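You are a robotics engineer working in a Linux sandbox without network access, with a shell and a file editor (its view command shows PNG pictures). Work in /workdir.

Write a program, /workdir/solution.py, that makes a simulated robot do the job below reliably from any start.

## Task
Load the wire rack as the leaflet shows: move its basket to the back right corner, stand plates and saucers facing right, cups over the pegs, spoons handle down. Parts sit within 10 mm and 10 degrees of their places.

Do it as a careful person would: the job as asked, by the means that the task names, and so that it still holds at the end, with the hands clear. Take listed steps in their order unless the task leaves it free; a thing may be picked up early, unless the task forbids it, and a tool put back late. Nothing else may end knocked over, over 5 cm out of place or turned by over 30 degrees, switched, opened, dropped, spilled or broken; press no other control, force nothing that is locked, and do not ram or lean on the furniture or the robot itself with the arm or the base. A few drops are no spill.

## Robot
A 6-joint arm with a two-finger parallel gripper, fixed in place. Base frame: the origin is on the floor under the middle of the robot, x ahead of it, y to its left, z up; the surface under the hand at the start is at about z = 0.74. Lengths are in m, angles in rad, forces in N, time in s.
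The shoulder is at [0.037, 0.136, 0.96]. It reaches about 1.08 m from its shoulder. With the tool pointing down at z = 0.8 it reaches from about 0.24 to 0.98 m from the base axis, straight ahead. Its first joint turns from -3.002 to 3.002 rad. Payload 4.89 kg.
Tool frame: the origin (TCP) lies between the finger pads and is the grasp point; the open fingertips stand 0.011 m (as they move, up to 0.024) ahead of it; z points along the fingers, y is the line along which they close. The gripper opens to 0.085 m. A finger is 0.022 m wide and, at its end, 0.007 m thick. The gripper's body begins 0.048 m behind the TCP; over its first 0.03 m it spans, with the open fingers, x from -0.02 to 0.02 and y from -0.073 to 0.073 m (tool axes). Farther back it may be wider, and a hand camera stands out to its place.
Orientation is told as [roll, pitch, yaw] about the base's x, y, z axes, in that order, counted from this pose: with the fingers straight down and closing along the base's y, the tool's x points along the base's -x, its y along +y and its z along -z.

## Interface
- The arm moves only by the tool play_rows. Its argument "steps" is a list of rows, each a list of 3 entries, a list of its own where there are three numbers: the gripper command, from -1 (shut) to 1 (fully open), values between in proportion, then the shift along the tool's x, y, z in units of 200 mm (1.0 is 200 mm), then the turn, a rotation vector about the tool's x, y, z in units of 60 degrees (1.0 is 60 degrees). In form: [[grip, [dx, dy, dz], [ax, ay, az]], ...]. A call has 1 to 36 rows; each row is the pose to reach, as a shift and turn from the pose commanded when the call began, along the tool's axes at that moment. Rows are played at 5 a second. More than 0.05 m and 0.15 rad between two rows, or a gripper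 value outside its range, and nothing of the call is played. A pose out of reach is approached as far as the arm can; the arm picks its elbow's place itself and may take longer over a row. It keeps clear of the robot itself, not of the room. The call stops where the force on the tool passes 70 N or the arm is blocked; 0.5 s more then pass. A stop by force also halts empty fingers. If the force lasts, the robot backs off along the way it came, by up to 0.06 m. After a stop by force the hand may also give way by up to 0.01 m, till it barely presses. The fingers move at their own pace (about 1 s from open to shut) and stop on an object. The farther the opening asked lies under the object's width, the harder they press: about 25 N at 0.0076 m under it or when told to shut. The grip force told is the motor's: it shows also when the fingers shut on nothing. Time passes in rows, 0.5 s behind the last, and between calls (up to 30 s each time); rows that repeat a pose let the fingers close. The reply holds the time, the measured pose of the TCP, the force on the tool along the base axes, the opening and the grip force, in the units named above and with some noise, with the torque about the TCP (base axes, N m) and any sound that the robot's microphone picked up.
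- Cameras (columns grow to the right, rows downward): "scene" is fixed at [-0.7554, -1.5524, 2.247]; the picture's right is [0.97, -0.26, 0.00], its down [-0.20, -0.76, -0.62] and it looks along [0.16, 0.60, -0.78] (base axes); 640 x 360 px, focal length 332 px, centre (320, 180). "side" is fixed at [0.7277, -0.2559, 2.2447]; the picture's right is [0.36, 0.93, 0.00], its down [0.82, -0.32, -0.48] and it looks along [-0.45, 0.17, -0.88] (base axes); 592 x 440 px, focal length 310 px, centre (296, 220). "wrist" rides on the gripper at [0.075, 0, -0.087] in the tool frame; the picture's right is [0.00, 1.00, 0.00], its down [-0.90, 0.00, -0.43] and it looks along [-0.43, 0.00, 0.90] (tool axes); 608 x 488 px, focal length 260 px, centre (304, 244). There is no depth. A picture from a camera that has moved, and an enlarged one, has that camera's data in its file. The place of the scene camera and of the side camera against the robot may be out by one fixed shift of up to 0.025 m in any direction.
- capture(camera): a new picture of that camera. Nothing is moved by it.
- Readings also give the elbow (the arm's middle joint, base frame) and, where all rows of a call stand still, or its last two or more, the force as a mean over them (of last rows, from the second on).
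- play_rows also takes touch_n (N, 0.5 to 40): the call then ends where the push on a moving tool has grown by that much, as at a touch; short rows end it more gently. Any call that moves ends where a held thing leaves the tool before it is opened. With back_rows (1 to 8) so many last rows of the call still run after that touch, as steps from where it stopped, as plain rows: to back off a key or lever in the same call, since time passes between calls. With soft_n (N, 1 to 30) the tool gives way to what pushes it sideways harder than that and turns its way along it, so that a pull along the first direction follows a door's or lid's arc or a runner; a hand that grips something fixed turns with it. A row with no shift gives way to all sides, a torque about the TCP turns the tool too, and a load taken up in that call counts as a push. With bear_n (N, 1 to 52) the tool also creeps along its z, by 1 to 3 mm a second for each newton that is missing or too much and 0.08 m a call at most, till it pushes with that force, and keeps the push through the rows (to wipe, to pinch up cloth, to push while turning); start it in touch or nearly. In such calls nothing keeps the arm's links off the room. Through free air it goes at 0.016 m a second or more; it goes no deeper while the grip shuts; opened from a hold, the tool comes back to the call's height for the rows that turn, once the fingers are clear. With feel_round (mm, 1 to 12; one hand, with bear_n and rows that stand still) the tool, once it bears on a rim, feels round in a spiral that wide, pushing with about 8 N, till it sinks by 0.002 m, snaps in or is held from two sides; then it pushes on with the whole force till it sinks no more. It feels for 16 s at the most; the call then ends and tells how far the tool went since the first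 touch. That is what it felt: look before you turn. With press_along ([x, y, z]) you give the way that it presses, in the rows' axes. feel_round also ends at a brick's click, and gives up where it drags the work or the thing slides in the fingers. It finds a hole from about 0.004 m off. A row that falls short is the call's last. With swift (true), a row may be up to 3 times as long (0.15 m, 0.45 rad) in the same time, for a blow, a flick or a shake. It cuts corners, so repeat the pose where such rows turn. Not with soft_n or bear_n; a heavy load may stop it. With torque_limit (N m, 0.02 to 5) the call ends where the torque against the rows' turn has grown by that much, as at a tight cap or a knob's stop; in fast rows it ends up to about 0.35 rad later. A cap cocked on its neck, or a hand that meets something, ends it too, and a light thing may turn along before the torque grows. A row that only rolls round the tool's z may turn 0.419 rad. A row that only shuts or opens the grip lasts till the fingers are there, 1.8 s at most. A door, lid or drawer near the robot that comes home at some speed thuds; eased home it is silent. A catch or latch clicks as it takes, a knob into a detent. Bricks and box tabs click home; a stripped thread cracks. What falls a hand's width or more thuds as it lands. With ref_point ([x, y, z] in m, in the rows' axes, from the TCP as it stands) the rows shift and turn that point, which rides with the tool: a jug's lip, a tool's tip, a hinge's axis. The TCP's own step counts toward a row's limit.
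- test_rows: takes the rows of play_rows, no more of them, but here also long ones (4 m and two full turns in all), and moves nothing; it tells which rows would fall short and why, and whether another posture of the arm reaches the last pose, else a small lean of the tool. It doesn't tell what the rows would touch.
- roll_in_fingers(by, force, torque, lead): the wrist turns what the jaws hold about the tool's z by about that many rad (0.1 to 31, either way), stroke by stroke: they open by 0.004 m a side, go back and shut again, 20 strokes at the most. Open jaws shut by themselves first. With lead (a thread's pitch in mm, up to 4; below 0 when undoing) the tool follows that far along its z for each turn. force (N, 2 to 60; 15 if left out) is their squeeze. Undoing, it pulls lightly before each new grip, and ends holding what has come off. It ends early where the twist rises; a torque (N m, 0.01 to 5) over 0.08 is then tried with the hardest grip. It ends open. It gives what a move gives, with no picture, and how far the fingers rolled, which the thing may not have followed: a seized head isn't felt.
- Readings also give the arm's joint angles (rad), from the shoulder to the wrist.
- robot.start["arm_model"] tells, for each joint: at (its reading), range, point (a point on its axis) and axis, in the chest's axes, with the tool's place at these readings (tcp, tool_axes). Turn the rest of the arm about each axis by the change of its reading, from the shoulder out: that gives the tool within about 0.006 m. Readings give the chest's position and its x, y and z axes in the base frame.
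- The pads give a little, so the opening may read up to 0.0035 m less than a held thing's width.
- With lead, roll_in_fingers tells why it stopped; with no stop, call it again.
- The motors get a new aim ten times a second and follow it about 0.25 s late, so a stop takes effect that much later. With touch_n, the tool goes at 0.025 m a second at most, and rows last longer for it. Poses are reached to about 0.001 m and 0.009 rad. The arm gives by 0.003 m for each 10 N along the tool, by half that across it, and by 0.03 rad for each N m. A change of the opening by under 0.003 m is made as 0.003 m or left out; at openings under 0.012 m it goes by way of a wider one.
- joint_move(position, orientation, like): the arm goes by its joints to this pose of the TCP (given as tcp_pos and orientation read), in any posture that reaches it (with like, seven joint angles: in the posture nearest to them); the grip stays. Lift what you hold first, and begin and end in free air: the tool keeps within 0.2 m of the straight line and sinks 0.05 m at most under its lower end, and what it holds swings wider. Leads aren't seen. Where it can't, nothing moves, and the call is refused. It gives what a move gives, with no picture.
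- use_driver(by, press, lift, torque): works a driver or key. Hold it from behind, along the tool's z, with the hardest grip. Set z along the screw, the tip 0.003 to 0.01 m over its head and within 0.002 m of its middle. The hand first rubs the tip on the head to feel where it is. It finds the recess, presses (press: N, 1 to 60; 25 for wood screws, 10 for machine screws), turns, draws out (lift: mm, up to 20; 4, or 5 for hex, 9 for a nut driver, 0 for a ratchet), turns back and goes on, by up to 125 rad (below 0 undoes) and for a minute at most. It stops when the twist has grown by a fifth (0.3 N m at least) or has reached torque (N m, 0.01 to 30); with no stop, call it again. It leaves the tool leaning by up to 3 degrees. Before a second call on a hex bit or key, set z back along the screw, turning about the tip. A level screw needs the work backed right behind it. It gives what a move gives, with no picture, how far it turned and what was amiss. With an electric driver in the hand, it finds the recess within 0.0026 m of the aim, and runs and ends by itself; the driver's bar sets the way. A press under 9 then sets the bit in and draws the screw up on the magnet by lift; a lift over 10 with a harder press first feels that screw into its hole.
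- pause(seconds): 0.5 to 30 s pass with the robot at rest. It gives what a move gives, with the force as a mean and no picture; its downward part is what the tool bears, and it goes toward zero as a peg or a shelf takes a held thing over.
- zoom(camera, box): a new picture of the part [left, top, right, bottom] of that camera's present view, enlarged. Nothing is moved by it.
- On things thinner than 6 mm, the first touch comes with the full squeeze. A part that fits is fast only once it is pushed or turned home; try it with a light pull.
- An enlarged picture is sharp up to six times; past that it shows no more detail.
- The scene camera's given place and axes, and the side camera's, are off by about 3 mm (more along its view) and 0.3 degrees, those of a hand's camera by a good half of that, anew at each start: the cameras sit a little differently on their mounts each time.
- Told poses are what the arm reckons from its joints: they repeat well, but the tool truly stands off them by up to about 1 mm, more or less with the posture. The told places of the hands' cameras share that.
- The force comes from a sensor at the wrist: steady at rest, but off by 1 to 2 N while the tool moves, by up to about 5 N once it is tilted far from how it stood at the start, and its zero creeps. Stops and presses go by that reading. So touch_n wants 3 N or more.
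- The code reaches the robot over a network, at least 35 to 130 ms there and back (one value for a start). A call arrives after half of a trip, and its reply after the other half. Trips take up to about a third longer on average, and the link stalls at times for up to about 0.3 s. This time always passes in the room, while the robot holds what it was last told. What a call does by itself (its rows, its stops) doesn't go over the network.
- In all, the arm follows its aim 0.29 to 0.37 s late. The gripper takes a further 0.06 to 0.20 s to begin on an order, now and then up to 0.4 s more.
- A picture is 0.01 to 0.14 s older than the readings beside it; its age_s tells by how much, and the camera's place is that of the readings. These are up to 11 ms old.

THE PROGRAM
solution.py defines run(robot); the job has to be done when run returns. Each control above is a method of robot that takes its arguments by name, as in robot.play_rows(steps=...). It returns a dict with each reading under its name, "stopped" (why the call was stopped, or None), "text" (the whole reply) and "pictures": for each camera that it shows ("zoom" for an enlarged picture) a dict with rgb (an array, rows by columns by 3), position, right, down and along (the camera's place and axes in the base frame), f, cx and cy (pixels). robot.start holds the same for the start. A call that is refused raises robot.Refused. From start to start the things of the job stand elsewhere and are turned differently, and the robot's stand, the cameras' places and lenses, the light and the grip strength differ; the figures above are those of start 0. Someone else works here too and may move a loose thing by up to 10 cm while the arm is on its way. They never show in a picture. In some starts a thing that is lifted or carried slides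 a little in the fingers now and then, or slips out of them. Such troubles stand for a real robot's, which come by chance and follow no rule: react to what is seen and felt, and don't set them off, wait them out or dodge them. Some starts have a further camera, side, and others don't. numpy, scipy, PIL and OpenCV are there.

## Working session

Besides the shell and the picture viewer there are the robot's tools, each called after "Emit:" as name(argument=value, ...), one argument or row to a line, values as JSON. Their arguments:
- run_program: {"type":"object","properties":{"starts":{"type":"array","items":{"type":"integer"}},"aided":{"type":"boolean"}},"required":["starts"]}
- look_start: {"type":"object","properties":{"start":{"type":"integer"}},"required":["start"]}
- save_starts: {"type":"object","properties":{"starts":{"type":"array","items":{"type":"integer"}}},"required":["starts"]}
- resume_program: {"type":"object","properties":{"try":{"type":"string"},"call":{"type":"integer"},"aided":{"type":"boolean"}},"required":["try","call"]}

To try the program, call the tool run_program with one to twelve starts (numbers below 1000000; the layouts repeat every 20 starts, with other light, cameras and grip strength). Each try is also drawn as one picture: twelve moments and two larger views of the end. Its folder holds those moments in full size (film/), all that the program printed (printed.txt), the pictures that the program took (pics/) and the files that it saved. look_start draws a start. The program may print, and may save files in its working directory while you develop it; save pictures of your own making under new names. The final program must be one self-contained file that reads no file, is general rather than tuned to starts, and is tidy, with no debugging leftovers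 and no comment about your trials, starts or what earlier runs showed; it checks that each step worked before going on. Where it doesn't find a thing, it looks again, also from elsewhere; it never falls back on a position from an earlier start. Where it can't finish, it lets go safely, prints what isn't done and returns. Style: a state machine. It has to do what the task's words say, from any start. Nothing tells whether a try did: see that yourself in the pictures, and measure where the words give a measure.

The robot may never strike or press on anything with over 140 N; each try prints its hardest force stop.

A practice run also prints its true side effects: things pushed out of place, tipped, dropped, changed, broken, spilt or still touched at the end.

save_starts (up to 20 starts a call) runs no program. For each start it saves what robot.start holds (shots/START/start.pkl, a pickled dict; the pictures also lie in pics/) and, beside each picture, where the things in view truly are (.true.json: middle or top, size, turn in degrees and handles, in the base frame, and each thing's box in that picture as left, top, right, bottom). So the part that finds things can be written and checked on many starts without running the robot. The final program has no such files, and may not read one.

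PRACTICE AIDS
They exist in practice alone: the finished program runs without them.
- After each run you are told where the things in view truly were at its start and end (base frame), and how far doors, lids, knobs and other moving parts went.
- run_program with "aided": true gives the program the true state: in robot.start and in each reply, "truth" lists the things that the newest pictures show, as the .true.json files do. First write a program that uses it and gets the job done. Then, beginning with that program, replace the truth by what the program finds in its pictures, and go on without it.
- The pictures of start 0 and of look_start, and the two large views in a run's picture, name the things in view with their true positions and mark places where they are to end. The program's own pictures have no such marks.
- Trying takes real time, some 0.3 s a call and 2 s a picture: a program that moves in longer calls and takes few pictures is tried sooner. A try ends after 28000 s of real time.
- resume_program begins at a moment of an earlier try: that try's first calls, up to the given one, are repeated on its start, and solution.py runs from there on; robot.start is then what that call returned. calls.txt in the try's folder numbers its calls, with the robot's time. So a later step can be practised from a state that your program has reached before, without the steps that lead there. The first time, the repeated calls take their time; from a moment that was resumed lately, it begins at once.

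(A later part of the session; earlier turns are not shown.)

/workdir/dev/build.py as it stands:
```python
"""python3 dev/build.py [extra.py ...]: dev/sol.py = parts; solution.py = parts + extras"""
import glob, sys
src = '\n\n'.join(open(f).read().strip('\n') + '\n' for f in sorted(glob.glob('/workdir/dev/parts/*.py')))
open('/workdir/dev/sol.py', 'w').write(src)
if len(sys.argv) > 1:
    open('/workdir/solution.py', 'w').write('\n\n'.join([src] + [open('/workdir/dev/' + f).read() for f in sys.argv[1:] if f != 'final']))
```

```bash
cd /workdir && python3 dev/build.py final && wc -l solution.py && sed -n 1,420p solution.py
```

```text
1470 solution.py
"""Load the wire rack as its leaflet shows: basket, plates and saucers, cups, spoons.

Lengths are in mm and angles in degrees. The rack's frame has x to the back, y to the left and
z up from the board that it stands on. Every thing is found by fitting its outline to pictures
of the hand's camera: before it is gripped, in the hand, and after it is let go.
"""
import cv2
import numpy as np
from scipy.ndimage import map_coordinates
from scipy.spatial.transform import Rotation


# ---------------------------------------------------------------- geometry

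EX, EY, EZ = np.eye(3)
DOWN = np.diag([-1.0, 1.0, -1.0])  # tool axes with the fingers straight down


def turn(vector):
    """Rotation matrix of a rotation vector in degrees."""
    return Rotation.from_rotvec(np.array(vector, float), degrees=True).as_matrix()


def turn_of(matrix):
    return Rotation.from_matrix(matrix).as_rotvec(degrees=True)


def unit(v):
    return v / np.maximum(np.linalg.norm(v, axis=-1, keepdims=True), 1e-9)


def angle_between(a, b):
    return np.degrees(np.arccos(np.clip(unit(a) @ unit(b), -1, 1)))


def swing(a, b):
    """The shortest rotation that takes direction a to direction b."""
    return turn(unit(np.cross(a, b)) * angle_between(a, b))


def wrap(angle, period=360):
    return (angle + period / 2) % period - period / 2


def heading(v):
    return np.degrees(np.arctan2(v[1], v[0]))


def grid(*axes):
    return np.stack(np.meshgrid(*axes, indexing='ij'), -1).reshape(-1, len(axes)).astype(float)


def span(reach, step):
    return np.arange(-reach, reach + step / 2, step)


def stroke(a, b, spacing):
    """Evenly spread points between a and b, and the line's direction at each."""
    a, b = np.array(a, float), np.array(b, float)
    count = max(2, int(np.linalg.norm(b - a) / spacing))
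    return a + (b - a) * (np.arange(count)[:, None] + 0.5) / count, np.tile(b - a, (count, 1))


def arc(radius, z=0.0, start=0, end=360, count=36):
    """Points of a circle round the z axis."""
    a = np.radians(start + (end - start) * (np.arange(count) + 0.5) / count)
    return np.column_stack([radius * np.cos(a), radius * np.sin(a), np.full(count, z)])


class Pose:
    """A rigid placement; @ applies it to another pose or to points."""

    def __init__(self, p=(0, 0, 0), R=np.eye(3)):
        self.p, self.R = np.array(p, float), R

    def __matmul__(self, other):
        if isinstance(other, Pose):
            return Pose(self @ other.p, self.R @ other.R)
        return np.asarray(other, float) @ self.R.T + self.p

    def __add__(self, shift):
        return Pose(self.p + shift, self.R)

    def __sub__(self, shift):
        return Pose(self.p - shift, self.R)

    @property
    def inv(self):
        return Pose(-self.p @ self.R, self.R.T)

    x = property(lambda self: self.R[:, 0])
    y = property(lambda self: self.R[:, 1])
    z = property(lambda self: self.R[:, 2])

    def nudged(self, six):
        """Shifted along and turned about its own axes."""
        return self @ Pose(six[:3], turn(six[3:]))

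    def turned_about(self, point, R):
        return Pose(point + R @ (self.p - point), R @ self.R)


def distance(a, b):
    return np.linalg.norm(a.p - b.p)


def level(p, yaw=0.0):
    return Pose(p, turn(EZ * yaw))


def kept_above(pose, points, z):
    """The pose, lifted if some of the points that ride with it would lie under this height."""
    return pose + EZ * max(z - (pose @ points)[:, 2].min(), 0)


# ---------------------------------------------------------------- the hand's shape

def finger_reach(gap):
    """How far the fingertips stand ahead of the TCP at this opening."""
    return 24.3 - 13.3 * (gap / 85) ** 2.3


def hand_boxes(gap):
    """Lowest and highest corners of boxes round the hand's half on the tool's +y side."""
    pad, tip = gap / 2, finger_reach(gap)
    return np.array([
        [(-11, pad, tip - 8), (11, pad + 7, tip)],
        [(-11, pad, tip - 38), (11, pad + 13.5, tip - 8)],
        [(-13, pad, tip - 46), (13, pad + 22, tip - 38)],
        [(-13, pad, tip - 62), (13, pad + 31, tip - 46)],
        [(-20, 0, -56), (20, min(pad + 45, 73), tip - 62)],
        [(-20, 0, -100), (20, 66 + gap / 12, -56)],
        [(-38, 0, -220), (38, 38, -100)],
        [(-55, 0, -124), (-30, 17, -87)],
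        [(38, 0, -130), (98, 15, -86)]])


def hand_corners(gap):
    corners = np.concatenate([grid(*box.T) for box in hand_boxes(gap)])
    return np.concatenate([corners, corners * [1, -1, 1]])


def clearance(tool, gap, points):
    """The least distance from the hand to the points."""
    local = tool.inv @ points
    local = local[np.linalg.norm(local, axis=1) < 250]
    local[:, 1] = abs(local[:, 1])
    boxes = hand_boxes(gap)
    outside = np.maximum(boxes[:, 0] - local[:, None], local[:, None] - boxes[:, 1])
    return np.linalg.norm(np.maximum(outside, 0), axis=-1).min(initial=100)


# ---------------------------------------------------------------- pictures and outline fitting

HOLE = 8.9  # half the width of a hole in the basket's lid


class View:
    """A picture of the hand's camera, with the camera's and the tool's pose."""

    def __init__(self, picture, tool, gap, mount):
        self.rgb = cv2.GaussianBlur(picture['rgb'].astype(np.float32), (0, 0), 0.7)
        axes = np.column_stack([picture['right'], picture['down'], picture['along']])
        self.told = Pose(np.array(picture['position']) * 1000, Rotation.from_matrix(axes).as_matrix())
        self.camera = self.told.nudged(mount)
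        self.f, self.centre = picture['f'], np.array([picture['cx'], picture['cy']])
        self.size = np.array(self.rgb.shape[1::-1])
        self.tool, self.gap, self.channels = tool, gap, {}
        self.window = None  # the pose of a hole, if what lies under it shows only through it

    def project(self, points):
        """Pixels of the points, and how many pixels a millimetre makes there."""
        local = (points - self.camera.p) @ self.camera.R
        scale = self.f / np.maximum(local[..., 2], 1.0)
        return self.centre + local[..., :2] * scale[..., None], scale

    def sees(self, points):
        """Whether the points are in the picture, and hidden neither by the hand nor beside the window."""
        pixels = self.project(points)[0]
        seen = np.all((pixels > 3) & (pixels < self.size - 3), -1)
        eye = self.tool.inv @ self.camera.p
        ray = self.tool.inv @ points - eye
        for face in (12.0, -12.0):
            share = (face - eye[0]) / np.minimum(ray[..., 0], -1e-6)
            y = abs(eye[1] + share * ray[..., 1]) - self.gap / 2
            z = eye[2] + share * ray[..., 2]
            back = finger_reach(self.gap) - z
            seen &= ~((share < 1) & (back > -2) & ((y > -2) | (z < -48)) & (y < 16 + 0.7 * back))
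        if self.window:
            local, eye = self.window.inv @ points, self.window.inv @ self.camera.p
            crossing = local + (eye - local) * local[..., 2:] / (local[..., 2:] - eye[2])
            seen &= (local[..., 2] > 0) | (abs(crossing).max(-1) < HOLE - 0.7)
        return seen

    def channel(self, name, blur=0):
        """A measure of brightness or colour for each pixel, free of exposure and colour cast."""
        if blur and (name, blur) not in self.channels:
            self.channels[name, blur] = cv2.GaussianBlur(self.channel(name), (0, 0), blur)
        if (name, blur) not in self.channels:
            few = self.rgb[::4, ::4].reshape(-1, 3)
            grey = few[few.min(1) > 0.6 * few.max(1)]
            grey = grey if len(grey) > 200 else few
            white = grey[grey[:, 1] >= np.percentile(grey[:, 1], 90)].mean(0)
            r, g, b = np.moveaxis(self.rgb / np.maximum(white, 20), -1, 0)
            self.channels[name, 0] = CHANNELS[name](r, g, b).astype(np.float32)
        return self.channels[name, blur]

    def sample(self, name, pixels, blur=0):
        return map_coordinates(self.channel(name, blur), np.moveaxis(pixels[..., ::-1] - 0.5, -1, 0),
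                               order=1, mode='nearest')


def sharp_edges(image):
    """Complex numbers: the size tells that a sharp edge is there, the angle is twice that of its normal."""
    down, right = np.gradient(image)
    slope = np.hypot(down, right)
    sharp = np.tanh(np.maximum(slope - cv2.GaussianBlur(slope, (0, 0), 3), 0) / 0.008)
    return sharp * np.exp(2j * np.arctan2(down, right))


CHANNELS = {
    'light': lambda r, g, b: np.log(np.minimum(np.minimum(r, g), b) + 0.15),
    'busy': lambda r, g, b: np.tanh(6 * np.hypot(*np.gradient(CHANNELS['light'](r, g, b)))),
    'upright edges': lambda r, g, b: sharp_edges(CHANNELS['light'](r, g, b)).real,
    'slanted edges': lambda r, g, b: sharp_edges(CHANNELS['light'](r, g, b)).imag,
    'plain': lambda r, g, b: np.minimum(np.minimum(r, g), b),
    'white': lambda r, g, b: np.clip(np.minimum(np.minimum(r, g), b) * 2.5, 0, 1),
    'red': lambda r, g, b: np.clip((r - 1.4 * g) / (r + g + 0.1) * 4, 0, 1),
    'teal': lambda r, g, b: np.clip((np.minimum(g, b) - r) / (r + g + 0.1) * 6, 0, 1),
    'yellow': lambda r, g, b: np.clip((g - b) / (g + b + 0.1) * 2, 0, 1),
    'blue': lambda r, g, b: (b - r) / (b + r + 0.1) * 2 - 0.5 * np.log(r + 0.15),
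    'pale': lambda r, g, b: (b - g) / (b + g + 0.1) * 2,
}


def mean_seen(values, seen):
    """Mean of the seen values along the last axis, drawn toward 0 where few are seen."""
    return (values * seen).sum(-1) / np.maximum(seen.sum(-1), seen.shape[-1] / 2)


class Patch:
    """Points on a thing at which a channel is high, or low if the weight is negative."""

    def __init__(self, channel, points, weight=1.0):
        self.channel, self.points, self.weight = channel, points, weight

    def score(self, view, pose, shifts, step):
        points = pose @ self.points + shifts[:, None]
        return self.weight * mean_seen(view.sample(self.channel, view.project(points)[0]), view.sees(points))


class Marks:
    """Samples along lines that show on a thing, in the thing's own frame.

    A line with a width is a stripe in which the channel is high. One without is an edge, with
    the channel high on the side that `across` points to, or on either side if not `signed`.
    """

    def __init__(self, channel, points, along, across=None, width=0.0, signed=True, least=0.12):
        self.channel, self.points, self.along = channel, points, unit(along)
        self.across = np.cross(EZ, self.along) if across is None else unit(across)
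        self.width, self.signed, self.least = width, signed, least

    @classmethod
    def straight(cls, channel, segments, spacing, **kind):
        points, along = zip(*(stroke(a, b, spacing) for a, b in segments))
        return cls(channel, np.concatenate(points), np.concatenate(along), **kind)

    def shown(self, view, pose, points):
        """The samples' pixels, their lines' normals in the picture and the scale there."""
        pixels, scale = view.project(points)
        normal = unit(view.project(points + self.along @ pose.R.T)[0] - pixels)[..., ::-1] * [1, -1]
        if self.signed and not self.width:
            side = view.project(points + self.across @ pose.R.T)[0] - pixels
            normal *= np.where((side * normal).sum(-1, keepdims=True) < 0, -1, 1)
        return pixels, normal, scale[..., None]

    def strength(self, view, pixels, normal, scale, blur=0):
        """How strongly the line shows at these pixels."""
        def at(offset):
            return view.sample(self.channel, pixels + normal * offset, blur)

        reach = 1.5 + blur
        if not self.width:
            step = at(reach) - at(-reach)
            return step if self.signed else abs(step)
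        inner = np.maximum(self.width / 2 * scale - 1.2 - blur, 0)
        rise, fall = at(-inner) - at(-inner - 2 * reach), at(inner) - at(inner + 2 * reach)
        return 0.75 * np.minimum(rise, fall) + 0.25 * np.maximum(rise, fall) * (rise * fall > 0)

    def score(self, view, pose, shifts, step):
        points = pose @ self.points + shifts[:, None]
        blur = round(min(step * view.project(pose.p + shifts.mean(0))[1] / 3, 5))
        strength = self.strength(view, *self.shown(view, pose, points), blur)
        return mean_seen(np.tanh(np.maximum(strength, 0) / (1.5 * self.least)), view.sees(points))

    def match(self, view, pose, reach):
        """The number of seen samples; those with a line near them; its pixel, normal and scale."""
        points, offsets = pose @ self.points, np.linspace(-reach, reach, 41)
        pixels, normal, scale = self.shown(view, pose, points)
        trials = pixels[:, None] + normal[:, None] * (offsets * scale)[..., None]
        strength = self.strength(view, trials, normal[:, None], scale[:, None])
        middle = strength[:, 1:-1]
        peaks = middle * (middle >= strength[:, :-2]) * (middle >= strength[:, 2:]) * (middle > self.least)
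        best = np.argmax(peaks * (1 - 0.5 * (offsets[1:-1] / reach) ** 2), 1) + 1
        seen = view.sees(points)
        found = seen & (peaks.max(1, initial=0) > 0)
        return seen.sum(), self.points[found], trials[found, best[found]], normal[found], scale[found, 0]


class Contour(Marks):
    """Edges that are told from reflections and clutter by their sharpness and direction."""

    def score(self, view, pose, shifts, step):
        points = pose @ self.points + shifts[:, None]
        pixels, normal, scale = self.shown(view, pose, points)
        blur, (nx, ny) = max(round(step * scale.mean() / 3), 1), np.moveaxis(normal, -1, 0)
        along = (view.sample('upright edges', pixels, blur) * (nx * nx - ny * ny)
                 + view.sample('slanted edges', pixels, blur) * 2 * nx * ny)
        return (along * view.sees(points)).sum(-1) / 12


def misfit(view, pose, matches):
    """How far, in mm, matched samples lie from their lines in the picture."""
    _, points, target, normal, scale = matches
    return ((view.project(pose @ points)[0] - target) * normal).sum(1) / scale


def search(views, looks, poses, shifts, step, count=1, apart=20):
    """The best few of all shifts of all poses, as (score, pose), no two with shifts near each other.

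    `looks(eye)` gives the thing's marks and patches as seen from a point in its frame.
    """
    scores = np.array([sum(item.score(view, pose, shifts, step) for view in views
                           for item in looks((pose + shifts.mean(0)).inv @ view.camera.p))
                       for pose in poses]) / len(views)
    top, found = scores.max(0), []
    while len(found) < count and np.isfinite(top.max()):
        best = top.argmax()
        found.append((top[best], poses[scores[:, best].argmax()] + shifts[best]))
        top[np.linalg.norm(shifts - shifts[best], axis=1) < apart] = -np.inf
    return found


def choose(views, looks, poses):
    """The pose that scores best as it is."""
    return search(views, looks, poses, np.zeros((1, 3)), 0)[0][1]


def solve(residuals, values, slack, outlier):
    """Least squares that discounts residuals beyond `outlier` and draws each value toward 0."""
    for _ in range(4):
        errors = residuals(values)
        slopes = np.column_stack([(residuals(values + step) - errors) / 0.01 for step in np.eye(len(values)) * 0.01])
        weighted = slopes.T / (1 + (errors / outlier) ** 2)
        values = values - np.linalg.solve(weighted @ slopes + np.diag(4 / slack ** 2),
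                                          weighted @ errors + 4 * values / slack ** 2)
    return values


def fit(views, outline, pose, slack, reaches=(4, 2.5, 1.5)):
    """Fit a thing's pose to the views; return it with the share of its outline that agrees.

    `outline(eye)` gives the thing's marks as seen from a point in its frame; `slack` tells how
    freely it may shift along and turn about its axes.
    """
    def matches(now, reach):
        return [(view, marks.match(view, now, reach))
                for view in views for marks in outline(now.inv @ view.camera.p)]

    def residuals(six):
        now = pose.nudged(six)
        return np.concatenate([misfit(view, now, m) for view, m in found])

    six = np.zeros(6)
    for reach in reaches:
        found = matches(pose.nudged(six), reach)
        six = solve(residuals, six, np.maximum(slack, 1e-3), reach / 4)
    found = matches(pose.nudged(six), 1.5)
    return pose.nudged(six), (abs(residuals(six)) < 0.8).sum() / max(sum(m[0] for _, m in found), 20)


def best_fit(views, outline, found, slack, reaches):
    """Fit each pose that a search found; return the one that agrees best, and how well."""
    return max((fit(views, outline, pose, slack, reaches) for _, pose in found), key=lambda item: item[1])


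# ---------------------------------------------------------------- the rack

WIRE_PITCH = 18.0
FLOOR, MID_RAIL, RIM = 18.3, 53.0, 88.0
TINE_ROWS, TINE_BAR, TINE_TOP, TINE_LEAN = (-24.0, -92.0), 32.5, 104.0, 0.09
TINES = 148.4 - 31.0 * np.arange(7)
FLOOR_WIRES = [[(-125, y, FLOOR), (125, y, FLOOR)] for y in span(162, WIRE_PITCH)]
FRAME_WIRES = (
    [[(x, -165, 15), (x, 165, 15)] for x in (-128, -45, 45, 128)]
    + [[(x, -175, z), (x, 175, z)] for x in (-140, 140) for z in (MID_RAIL, RIM)]
    + [[(-135, y, z), (135, y, z)] for y in (-180, 180) for z in (MID_RAIL, RIM)]
    + [[(x, -50, TINE_BAR), (x, 155, TINE_BAR)] for x in TINE_ROWS]
    + [[(x, y, TINE_BAR), (x, y + TINE_LEAN * (TINE_TOP - TINE_BAR), TINE_TOP)]
       for x in TINE_ROWS for y in TINES])
FLOOR_MARKS = Marks.straight('light', FLOOR_WIRES, 20, width=3.6, least=0.2)
FRAME_MARKS = Marks.straight('light', FRAME_WIRES, 16, width=4.0, least=0.2)
RACK_HANDLE = [Patch('teal', grid([-143], span(45, 10), [RIM]), 0.4),
               Patch('teal', grid([-143], [-66, -58, 58, 66], [RIM]), -0.4)]
RUNNERS = grid(span(130, 6), [-187, 187], [4, 14, 24])
SPOON_RAILS = [grid(span(6, 3) + x, span(99, 3) - 315, [top]) for x, top in ((-137, 12), (-41.5, 7))]
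RACK_HULL = np.concatenate([stroke(a, b, 4)[0] + EZ * 2 for a, b in FRAME_WIRES]
                           + [stroke(a, b, 8)[0] for a, b in FLOOR_WIRES] + [RUNNERS, *SPOON_RAILS])


def rack_outline(eye):
    return [FLOOR_MARKS, FRAME_MARKS]


def rack_looks(eye):
    return [FLOOR_MARKS, FRAME_MARKS, FRAME_MARKS, *RACK_HANDLE]


def search_rack(view, board_z):
```

```bash
cd /workdir && sed -n 420,900p solution.py
```

```text
def search_rack(view, board_z):
    """Rough pose of the rack: from the even pitch of its floor wires, then from all its wires."""
    cell, count = 3.0, 384
    middle = view.camera.p[:2] - view.tool.x[:2] * 150
    axis = (np.arange(count) - count / 2) * cell
    ground = grid(middle[0] + axis, middle[1] + axis, [board_z + FLOOR])
    flat = view.sample('light', view.project(ground)[0]).reshape(count, count)
    flat = np.clip(flat - cv2.GaussianBlur(flat, (0, 0), 3), -0.15, 0.15) * view.sees(ground).reshape(count, count)
    best = (0, 0, 0)
    for yaw in range(0, 180, 2):
        phase = (ground @ turn(EZ * yaw)[:, 1]).reshape(count, count) * 2 * np.pi / WIRE_PITCH
        waves = [cv2.blur(flat * wave(phase), (40, 40)) for wave in (np.cos, np.sin)]
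        power = cv2.blur(np.hypot(*waves), (60, 60))
        best = max(best, (power.max(), yaw, power.argmax()))
    spot = ground[best[2]] - EZ * FLOOR
    pose = level(spot, heading(spot) + wrap(best[1] - heading(spot), 180))
    pose = fit([view], lambda eye: [FLOOR_MARKS], pose, (0, 10, 5, 0, 0, 3), (9, 6, 4, 2))[0]
    return fit([view], rack_outline, recount_wires([view], pose, 6), (10, 10, 5, 0, 0, 3))


def recount_wires(views, rack, most):
    """Slide a pose that fits the floor wires along them, and across them by whole wires, to fit the rest."""
    shifts = grid(span(15 * most, 2), span(most, 1) * WIRE_PITCH, [0]) @ rack.R.T
    return search(views, rack_looks, [rack], shifts, 2)[0][1]


def calibrate(views, rack):
    """Fit the rack and the camera's true seat on the hand together, from differing views."""
    def apply(values):
        for view in views:
            view.camera = view.told.nudged(values[:6])
        return rack @ level(values[6:9], values[9])

    def residuals(values):
        pose = apply(values)
        return np.concatenate([misfit(view, pose, m) for view, m in found])

    values = np.zeros(10)
    for stage, reach in enumerate((8, 7, 6, 4, 3, 4, 3, 2, 1.5)):
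        if stage == 5:
            values[6:9] = rack.inv @ recount_wires(views, apply(values), 3).p
        pose = apply(values)
        found = [(view, marks.match(view, pose, reach)) for view in views for marks in (FLOOR_MARKS, FRAME_MARKS)]
        values = solve(residuals, values, np.array([4, 4, 4, 0.4, 0.4, 0.4, 100, 100, 20, 5]), reach / 4)
    return apply(values), values[:6]


# ---------------------------------------------------------------- the parts

def toward(eye):
    """Rotation about z that points the x axis at the eye."""
    return turn(EZ * heading(eye))


def circle_marks(channel, points, side=1, **kind):
    """Marks on a circle round the z axis, with the channel high outside (side 1) or inside (-1)."""
    return Marks(channel, points, np.cross(EZ, points), side * points * [1, 1, 0], **kind)


class Basket:
    """The origin is in the middle of the lid, y runs along the row of holes."""
    name, width, sure = 'basket', (9, 15), 0.45
    height, holes = 81.0, (66.0, 28.0, -28.0, -66.0)
    grasp = Pose((0, 0, 33), DOWN)
    standing, held = (8, 8, 1, 0, 0, 6), (4, 2, 8, 2, 8, 3)

    def __init__(self):
        def sides(x, y, inset):
            corners = [(-x, -y), (-x, y), (x, y), (x, -y), (-x, -y)]
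            return [np.array([(*a, 0), (*b, 0)]) + np.outer([1, -1], unit(np.append(np.subtract(b, a), 0))) * inset
                    for a, b in zip(corners, corners[1:])]

        self.marks = [
            Marks.straight('light', [side + EY * y for y in self.holes for side in sides(HOLE, HOLE, 2)], 3.4),
            Marks.straight('light', sides(26.2, 85, 3), 12, signed=False)]
        self.patches = [Patch('white', grid([-18, 18], [-75, -47, -20, 20, 47, 75], [0])),
                        Patch('white', grid([-3, 3], self.holes, [0]), -1),
                        Patch('teal', grid(span(18, 9), [0], [41]))]
        self.hull = np.concatenate([grid(span(26, 4), span(85, 5), [0]),
                                    grid([-26, 26], span(85, 5), range(-80, 0, 8)),
                                    grid(span(26, 4), [-85, 85], range(-80, 0, 8)),
                                    grid(span(26, 4), [-6, 6], [33, 43]),
                                    grid([-26, -17, 17, 26], [-6, 6], range(3, 33, 5))])

    def outline(self, eye):
        return self.marks

    def looks(self, eye):
        return self.patches

    def error(self, pose, goal):
        return (np.linalg.norm(pose.p - goal.p),
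                max(abs(wrap(heading((goal.inv @ pose).x), 180)), angle_between(pose.z, goal.z)))


class Dish:
    """The origin is in the middle, z points out of the face and y is up when it stands."""
    width, sure = (2.5, 6.5), 0.3
    standing, held = (5, 5, 5, 8, 5, 0), (5, 8, 2, 5, 3, 0)

    def __init__(self, name, radius, wall, ring, ring_channel, rim_channel, slot_offset):
        self.name, self.radius, self.wall, self.slot_offset = name, radius, np.radians(wall), slot_offset
        self.ring_channel, self.rim_channel = ring_channel, rim_channel
        self.ring, self.rim = arc(ring, 5.6, count=60), arc(radius - 1.3, 5.8, count=60)
        self.grasp = Pose((0, radius, 6.5), turn(EX * (wall - 90)) @ DOWN) @ Pose((0, 0, -1))
        self.hull = np.concatenate([arc(radius * share, z, count=100)
                                    for share, z in ((1, 7), (1, 4), (0.88, 1), (0.76, -3), (0.64, -7.5))])

    def ring_marks(self, eye, ring):
        face = EZ * np.cos(self.wall) - unit(ring * [1, 1, 0]) * np.sin(self.wall)
        return circle_marks(self.ring_channel, ring[(unit(eye - ring) * face).sum(1) > 0.2], width=1.8)

    def outline(self, eye):
        along = np.cross(EZ, self.rim)
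        out = unit(np.cross(along, eye - self.rim))
        out *= np.sign((out * self.rim * [1, 1, 0]).sum(1))[:, None]
        return [self.ring_marks(eye, self.ring),
                Marks(self.rim_channel, self.rim + 1.7 * out, along, signed=False, least=0.1)]

    def looks(self, eye):
        return [circle_marks(self.ring_channel, self.ring[1:30:2], width=1.8)]

    def error(self, pose, goal):
        return np.linalg.norm(pose.p - goal.p), angle_between(pose.z, goal.z)


def on_edge(p, lean):
    """A dish that faces along -y, its top leaning toward +y."""
    return Pose(p, turn(EX * (90 - lean)))


def top_up(pose):
    """The same dish with its y axis pointing as far up as it can."""
    across = unit(np.cross(EZ, pose.z))
    return Pose(pose.p, np.column_stack([across, np.cross(pose.z, across), pose.z]))


class Cup:
    """The origin is in the middle of the mouth, z points to the base."""
    name, width, sure = 'cup', (44, 57), 0.45
    height, grasp = 60.0, Pose((0, 0, 44), DOWN)
    standing, seated, held = (8, 8, 2, 0, 0, 0), (8, 8, 5, 8, 8, 0), (4, 1.5, 8, 0.7, 5, 0)
    hull = np.concatenate([arc(r, z) for r, z in ((28, 0), (27.5, 15), (26.5, 30), (25, 42), (23.5, 52),
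                                                  (20, 60), (13, 60), (6, 60))])

    def outline(self, eye):
        R = toward(eye)
        return [circle_marks('plain', arc(19.0, 60, -110, 110, 28) @ R.T, side=-1, least=0.1),
                circle_marks('plain', arc(19.0, 60, 110, 250, 12) @ R.T, signed=False, least=0.08),
                circle_marks('red', arc(28.2, 1, -70, 70, 12) @ R.T, side=-1, least=0.2)]

    def looks(self, eye):
        base = arc(14, 60, count=8)
        return [Patch('red', arc(25, 15, count=12)), Patch('white', base, 0.7), Patch('red', base, -0.7)]

    def error(self, pose, goal):
        return np.linalg.norm(pose @ (0, 0, 30) - goal @ (0, 0, 30)), angle_between(pose.z, goal.z)


class Spoon:
    """The origin is halfway along the spoon, x points to the bowl and z out of its hollow."""
    name, width, sure, sure_upright = 'spoon', (4.5, 9.5), 0.55, 0.62
    tip, bowl = np.array([-66.5, 0, 0]), np.array([45.4, 0, 0.8])
    bowl_grasp = Pose((62.5, 0, -2.4), np.column_stack([EY, -EZ, -EX]))
    standing, lying = (6, 6, 0, 0, 0, 5), (6, 6, 6, 0, 4, 5)
    upright, leaning = (2, 6, 6, 25, 8, 8), (2, 6, 6, 25, 0.3, 0.3)

    def __init__(self):
        def sides(along):
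            half = np.interp(along, [-62, -44, -28, -12, 0, 14, 24], [5.2, 4.9, 4.3, 3.4, 2.9, 2.6, 3.1])
            return np.concatenate([np.column_stack([along, side * half, 0 * along]) for side in (1, -1)])

        self.stem = sides(np.array([-62, -54, -46, -38, -30, -22, -14, -6, 2, 8, 12, 16, 20, 23.0]))
        neck = sides(np.arange(-14, 24, 2.0))
        self.neck = [Contour('light', neck, np.tile(EX, (len(neck), 1)), signed=False),
                     Patch('busy', np.concatenate([neck * [1, 0.5, 1], neck[::2] * EX]), -1)]
        self.joint = grid(np.arange(27.6, 32, 0.4), span(2, 0.4), [0.8])
        self.end = arc(5, 0, 120, 240, 5) - EX * 61.5
        circle, size = arc(1, 0, -160, 160, 36), np.array([21.1, 13.9, 0])
        self.shell = np.concatenate([self.bowl + circle * size * share - EZ * 6.8 * (1 - share ** 2.2)
                                     for share in np.linspace(1, 0.1, 10)])
        self.rim_along = np.cross(EZ, circle) * size
        self.inside = Patch('busy', np.concatenate([self.bowl + circle * [18.5, 11.5, 0],
                                                    self.bowl + circle[::2] * [15, 8, 0]]), -1.5)
        self.hull = np.concatenate([self.stem, self.end, self.shell[:36], self.shell[144:180]])

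    def edges(self, eye, stem, least):
        """The sides of the stem, and of the bowl its rim or its bulge, whichever stands out farther."""
        out = np.cross(self.rim_along, eye - self.bowl) * np.sign(eye[2] - self.bowl[2])
        bowl = self.shell[np.argmax(self.shell @ out.T, 0)]
        return [Contour('light', bowl, self.rim_along, signed=False, least=least),
                Contour('light', stem, np.tile(EX, (len(stem), 1)), signed=False, least=least)]

    def outline(self, eye):
        end = Contour('light', self.end, np.cross(EZ, self.end + EX * 61.5), signed=False, least=0.1)
        return self.edges(eye, self.stem, 0.1) + [end]

    def top_outline(self, eye):
        """What shows above the basket's lid."""
        return self.edges(eye, self.stem[self.stem[:, 0] > 10], 0.04)

    def top_looks(self, eye):
        return self.top_outline(eye) + [self.inside]

    def looks(self, eye):
        """The bowl alone, round its own middle."""
        return [Contour('light', self.shell[:36:2] - self.bowl, self.rim_along[::2])]

    def joint_step(self, view, pose):
        """How sharply the stem ends in the bowl: it does so on the hollow side only."""
        profile = view.sample('light', view.project(pose @ self.joint)[0]).reshape(-1, 11).mean(1)
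        return abs(np.diff(profile, 2)).max()

    def error(self, pose, goal):
        return np.linalg.norm(pose @ (0, 0, -1.2) - goal.p), np.linalg.norm(turn_of(goal.R.T @ pose.R))


BASKET, CUP, SPOON = Basket(), Cup(), Spoon()
PLATE, SAUCER = Dish('plate', 75, 21, 69.5, 'blue', 'light', -5.5), Dish('saucer', 65, 25, 59.3, 'pale', 'yellow', -4.0)
SEAT = 20.0  # height at which things stand on the rack's floor
BASKET_FLOOR = 77.7  # below the lid
AT_LID = SPOON.tip + EX * BASKET_FLOOR  # the point of a standing spoon that is level with the lid
IN_HOLE = Pose(R=np.column_stack([EZ, -EY, EX])) @ Pose(-AT_LID)  # bowl up, hollow to the back


# ---------------------------------------------------------------- the arm

SHOULDER = np.array([60.0, 0.0, 960.0])  # on the first joint's axis
SIDE_OFFSET, WRIST_LINK, HAND_LENGTH = 134.0, 100.0, 242.0
MOST_STRETCH = 800.0
WRIST_RANGE = 168.0
TOUCH = 3.5  # N


class Trouble(Exception):
    """A step did not go as planned."""


def arm_heading(p):
    """The first joint's angle with the hand over this point."""
    p = p - SHOULDER
    return heading(p) - np.degrees(np.arcsin(min(SIDE_OFFSET / np.hypot(p[0], p[1]), 1)))


def within_reach(tool):
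    """The pose, drawn toward the base if the arm would have to stretch too far for it."""
    wrist = tool.p - tool.z * HAND_LENGTH
    plane = turn(EZ * arm_heading(wrist))
    link = unit(np.cross(tool.z, plane[:, 1]))
    out, _, up = (wrist - link * np.sign(link @ plane[:, 0]) * WRIST_LINK - SHOULDER) @ plane
    return tool - plane[:, 0] * max(out - np.sqrt(max(MOST_STRETCH ** 2 - up ** 2, 0)), 0)


def lean_and_yaw(tool):
    """Split a tool pose into a lean and a yaw, the yaw counted within the wrist's range."""
    lean = swing(-EZ, tool.z)
    middle = arm_heading(tool.p)
    return turn_of(lean), middle + wrap(heading(-(lean.T @ tool.x)) - middle)


def wrist_allows(tool):
    return abs(lean_and_yaw(tool)[1] - arm_heading(tool.p)) < WRIST_RANGE


class Arm:
    """Moves the tool through poses and takes pictures with the hand's camera."""

    def __init__(self, robot):
        self.robot, self.opening, self.mount = robot, 85.0, np.zeros(6)
        self.read(robot.start)
        self.whole = self.view_of(robot.start['pictures']['wrist'])
        self.seat = self.tool.inv @ self.whole.told

    def read(self, reply):
        self.tool = Pose(np.array(reply['tcp_pos']) * 1000,
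                         Rotation.from_euler('xyz', reply['orientation']).as_matrix() @ DOWN)
        self.gap = reply['finger_gap'] * 1000
        self.force = np.array(reply.get('mean force', reply['ft_force']))

    def path(self, waypoints, step, turn_step):
        poses, start = [], self.tool
        for end in waypoints:
            (lean0, yaw0), (lean1, yaw1) = lean_and_yaw(start), lean_and_yaw(end)
            turning = np.linalg.norm(lean1 - lean0) + abs(yaw1 - yaw0)
            count = max(1, int(np.ceil(max(np.linalg.norm(end.p - start.p) / step, turning / turn_step))))
            for t in np.arange(1, count + 1) / count:
                poses.append(Pose(start.p + t * (end.p - start.p), turn(lean0 + t * (lean1 - lean0))
                                  @ turn(EZ * (yaw0 + t * (yaw1 - yaw0))) @ DOWN))
            start = end
        return poses or [start]

    def rows(self, poses, origin):
        grip = float(np.clip(self.opening / 85 * 2 - 1, -1, 1))
        steps = [origin.inv @ pose for pose in poses]
        return [[grip, list(step.p / 200), list(turn_of(step.R) / 60)] for step in steps]

    def move(self, *waypoints, gap=None, step=40, turn_step=7.5, rest=1, touch=None):
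        """Go through the waypoints; with `touch` (N), stop at a touch and return True then."""
        self.opening = self.opening if gap is None else gap
        poses, origin = self.path(waypoints, step, turn_step), self.tool
        poses += poses[-1:] * rest
        guard = {'touch_n': touch} if touch else {}
        for first in range(0, len(poses), 36):
            part = poses[first:first + 36]
            reply = self.robot.play_rows(steps=self.rows(part, origin), **guard)
            self.read(reply)
            origin, why = part[-1], reply['stopped']
            if why and 'left the tool' in why:
                self.move(rest=3)
                raise Trouble('it slipped out of the fingers')
            if why and touch and 'force' in why:
                return True
            if why or np.linalg.norm(self.tool.p - origin.p) > 12:
                raise Trouble(why or 'a pose is out of reach')
        return False

    def weigh(self):
        """The force on the tool at rest."""
        self.read(self.robot.pause(seconds=0.5))
        return self.force

    def feel(self, goal, step, free):
        """Go toward the goal till something holds the tool back; return whether something did.

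        `free` is the force on the tool in free air. A touch counts if its push lasts at rest, or
        if it comes again at the same spot.
        """
        last = None
        for _ in range(10):
            if not self.move(goal, step=step, touch=TOUCH):
                return False
            again = last is not None and np.linalg.norm(self.tool.p - last) < 1
            if np.linalg.norm(self.weigh() - free) > 2 or again:
                return True
            last = self.tool.p
        raise Trouble('the hand keeps brushing something')

    def view_of(self, picture):
        return View(picture, self.tool, self.gap, self.mount)

    def picture(self, target=None, width=None):
        """A picture from here: whole, or enlarged to show `width` mm round the target."""
        if width is None:
            return self.view_of(self.robot.capture(camera='wrist')['pictures']['wrist'])
        local = (self.tool @ self.seat).inv @ target
        scale, size = self.whole.f / max(local[2], 30), self.whole.size
        half = size / 2 * np.clip(width * scale / size[1], 1 / 6, 0.9)
        middle = np.clip(self.whole.centre + local[:2] * scale, half, size - half)
        box = [int(value) for value in (*(middle - half), *(middle + half))]
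        return self.view_of(self.robot.zoom(camera='wrist', box=box)['pictures']['zoom'])

    def aimed(self, eye, target, yaw):
        """The tool's pose with the camera at `eye`, leaning just enough to see the target."""
        upright = turn(EZ * yaw) @ DOWN
        sight = unit(target - eye)
        local = sight @ upright
        wanted = np.array([np.clip(local[0] / local[2], -0.25, 0.05), np.clip(local[1] / local[2], -0.45, 0.45), 1])
        R = swing(upright @ wanted, sight) @ upright
        return Pose(eye - R @ self.seat.p, R)


# ---------------------------------------------------------------- what is known of the bench

TABLE_Z = 740.0
BOARD = 22.0  # thickness of the board under the rack
SAFE = 188.0  # height that clears all that stands in or beside the rack


class Place:
    """Where the leaflet wants one part, in the rack's frame, and what is known to be there."""

    def __init__(self, label, skill, where, holder=None):
        self.label, self.skill, self.where = label, skill, where
        self.holder = holder  # the place of the part that this one stands in
        self.left = None  # the pose in which a part was let go here
        self.thing = None  # the pose in which it was last seen here
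        self.good, self.checked, self.tries = False, False, 0


class Load:
    """The part in the hand: its pose in the tool's frame, where the tool took it, and the way out."""

    def __init__(self, part, pose, source, way):
        self.part, self.pose, self.source, self.way = part, pose, source, way
        self.as_gripped, self.troubles = pose, 0


class Bench:
    """The arm, the rack and the things round it."""

    def __init__(self, robot):
        self.arm = Arm(robot)
        self.rack, self.places, self.loose, self.load = None, [], {}, None

    @property
    def yaw(self):
        return heading(self.rack.x)

    def obstacles(self, but=None):
        """Points on all that is known to stand about, except the thing at the pose `but`."""
        things = [(place.skill.part, place.thing) for place in self.places if place.thing]
        things += [(part, pose) for part, poses in self.loose.items() for pose in poses]
        return np.concatenate([self.rack @ RACK_HULL] + [
            pose @ part.hull for part, pose in things if but is None or distance(pose, but) > 15])

    def roomiest(self, tools, gap, but=None, enough=8):
        """The first of the tool poses with enough room round the hand, else the one with the most."""
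        points, best, most = self.obstacles(but), None, 0.5
        for tool in filter(wrist_allows, tools):
            room = min(clearance(tool + EZ * lift, gap, points) for lift in (0, 20))
            if room >= enough:
                return tool
            if room > most:
                best, most = tool, room
        if best is None:
            raise Trouble('there is no room for the hand')
        return best

    def raised(self, tool):
        """The pose lifted till the hand and its load are over everything."""
        points = hand_corners(self.arm.gap)
        if self.load:
            points = np.concatenate([points, self.load.pose @ self.load.part.hull])
        return within_reach(kept_above(tool, points, self.rack.p[2] + SAFE))

    def travel(self, tool, gap=None):
        """Go up, over and down to a pose."""
        start, end = self.raised(self.arm.tool), self.raised(tool)
        if angle_between(start.z, end.z) > 30:
            start, end = start + EZ * 20, end + EZ * 20
        if self.load:
            self.arm.move(start, end, tool, step=25, turn_step=6)
            return
        if distance(start, self.arm.tool) > 1:
            self.arm.move(start, rest=0)
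        self.arm.move(end, tool, gap=gap)

    def look(self, eye, target, width=None, yaw=0):
        """A picture from `eye` of `target`, both in the rack's frame."""
        eye, target = self.rack @ eye, self.rack @ target
        self.travel(within_reach(self.arm.aimed(eye, target, self.yaw + yaw)))
        return self.arm.picture(target, width)

    def survey(self):
        """Find the rack, and learn from it how the camera sits on the hand."""
        arm, bearing = self.arm, heading(self.arm.tool.p)
        arm.move(arm.tool + EZ * max(TABLE_Z + 400 - arm.tool.p[2], 0), rest=0)
        for angle, reach in ((bearing / 2, 430), (bearing, 480), (0, 520), (-30, 430), (35, 400)):
            way = level((0, 0, TABLE_Z), angle)
            arm.move(arm.aimed(way @ (reach, 0, 590), way @ (reach + 250, 0, 0), angle), gap=85)
            self.rack, agreement = search_rack(arm.picture(), TABLE_Z + BOARD)
            if agreement < 0.28 or not 400 < np.hypot(*self.rack.p[:2]) < 900:
                continue
            views = [self.look(eye, (0, eye[1] * -0.2, 20), yaw=yaw) for eye, yaw in (
                ((0, 70, 330), -90), ((-50, 230, 340), 0), ((-60, 0, 350), 0),
                ((-50, -230, 330), 0), ((0, -70, 330), 90))]
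            self.rack, arm.mount = calibrate(views, self.rack)
            if fit(views, lambda eye: [FRAME_MARKS], self.rack, (1, 1, 0, 0, 0, 1))[1] > 0.2:
                return
        self.rack = None
        raise Trouble('it is not to be seen')

    def follow_rack(self):
        """Take up a small shift of the rack."""
        pose, agreement = fit([self.arm.picture()], rack_outline, self.rack, (2, 2, 0, 0, 0, 0.5), (5, 3, 2, 1.5))
        if agreement > 0.15:
            self.rack = pose


# ---------------------------------------------------------------- finding and handling the parts

LIMIT = (8.0, 8.0)  # shift and turn that still leave a margin to what the task allows


class Skill:
    """How one kind of part is found, picked, put in its place and checked there."""
    gap = 0.0  # opening of the fingers round the part
    hover = 40.0  # distance from the grasp at the last look
    tolerance = (5.0, 6.0)  # shift and turn beyond which a part just placed is set again
    slides = grid(span(6, 1.5), span(1.5, 1.5), np.arange(-3, 20, 1.5))  # looked for in the hand
```

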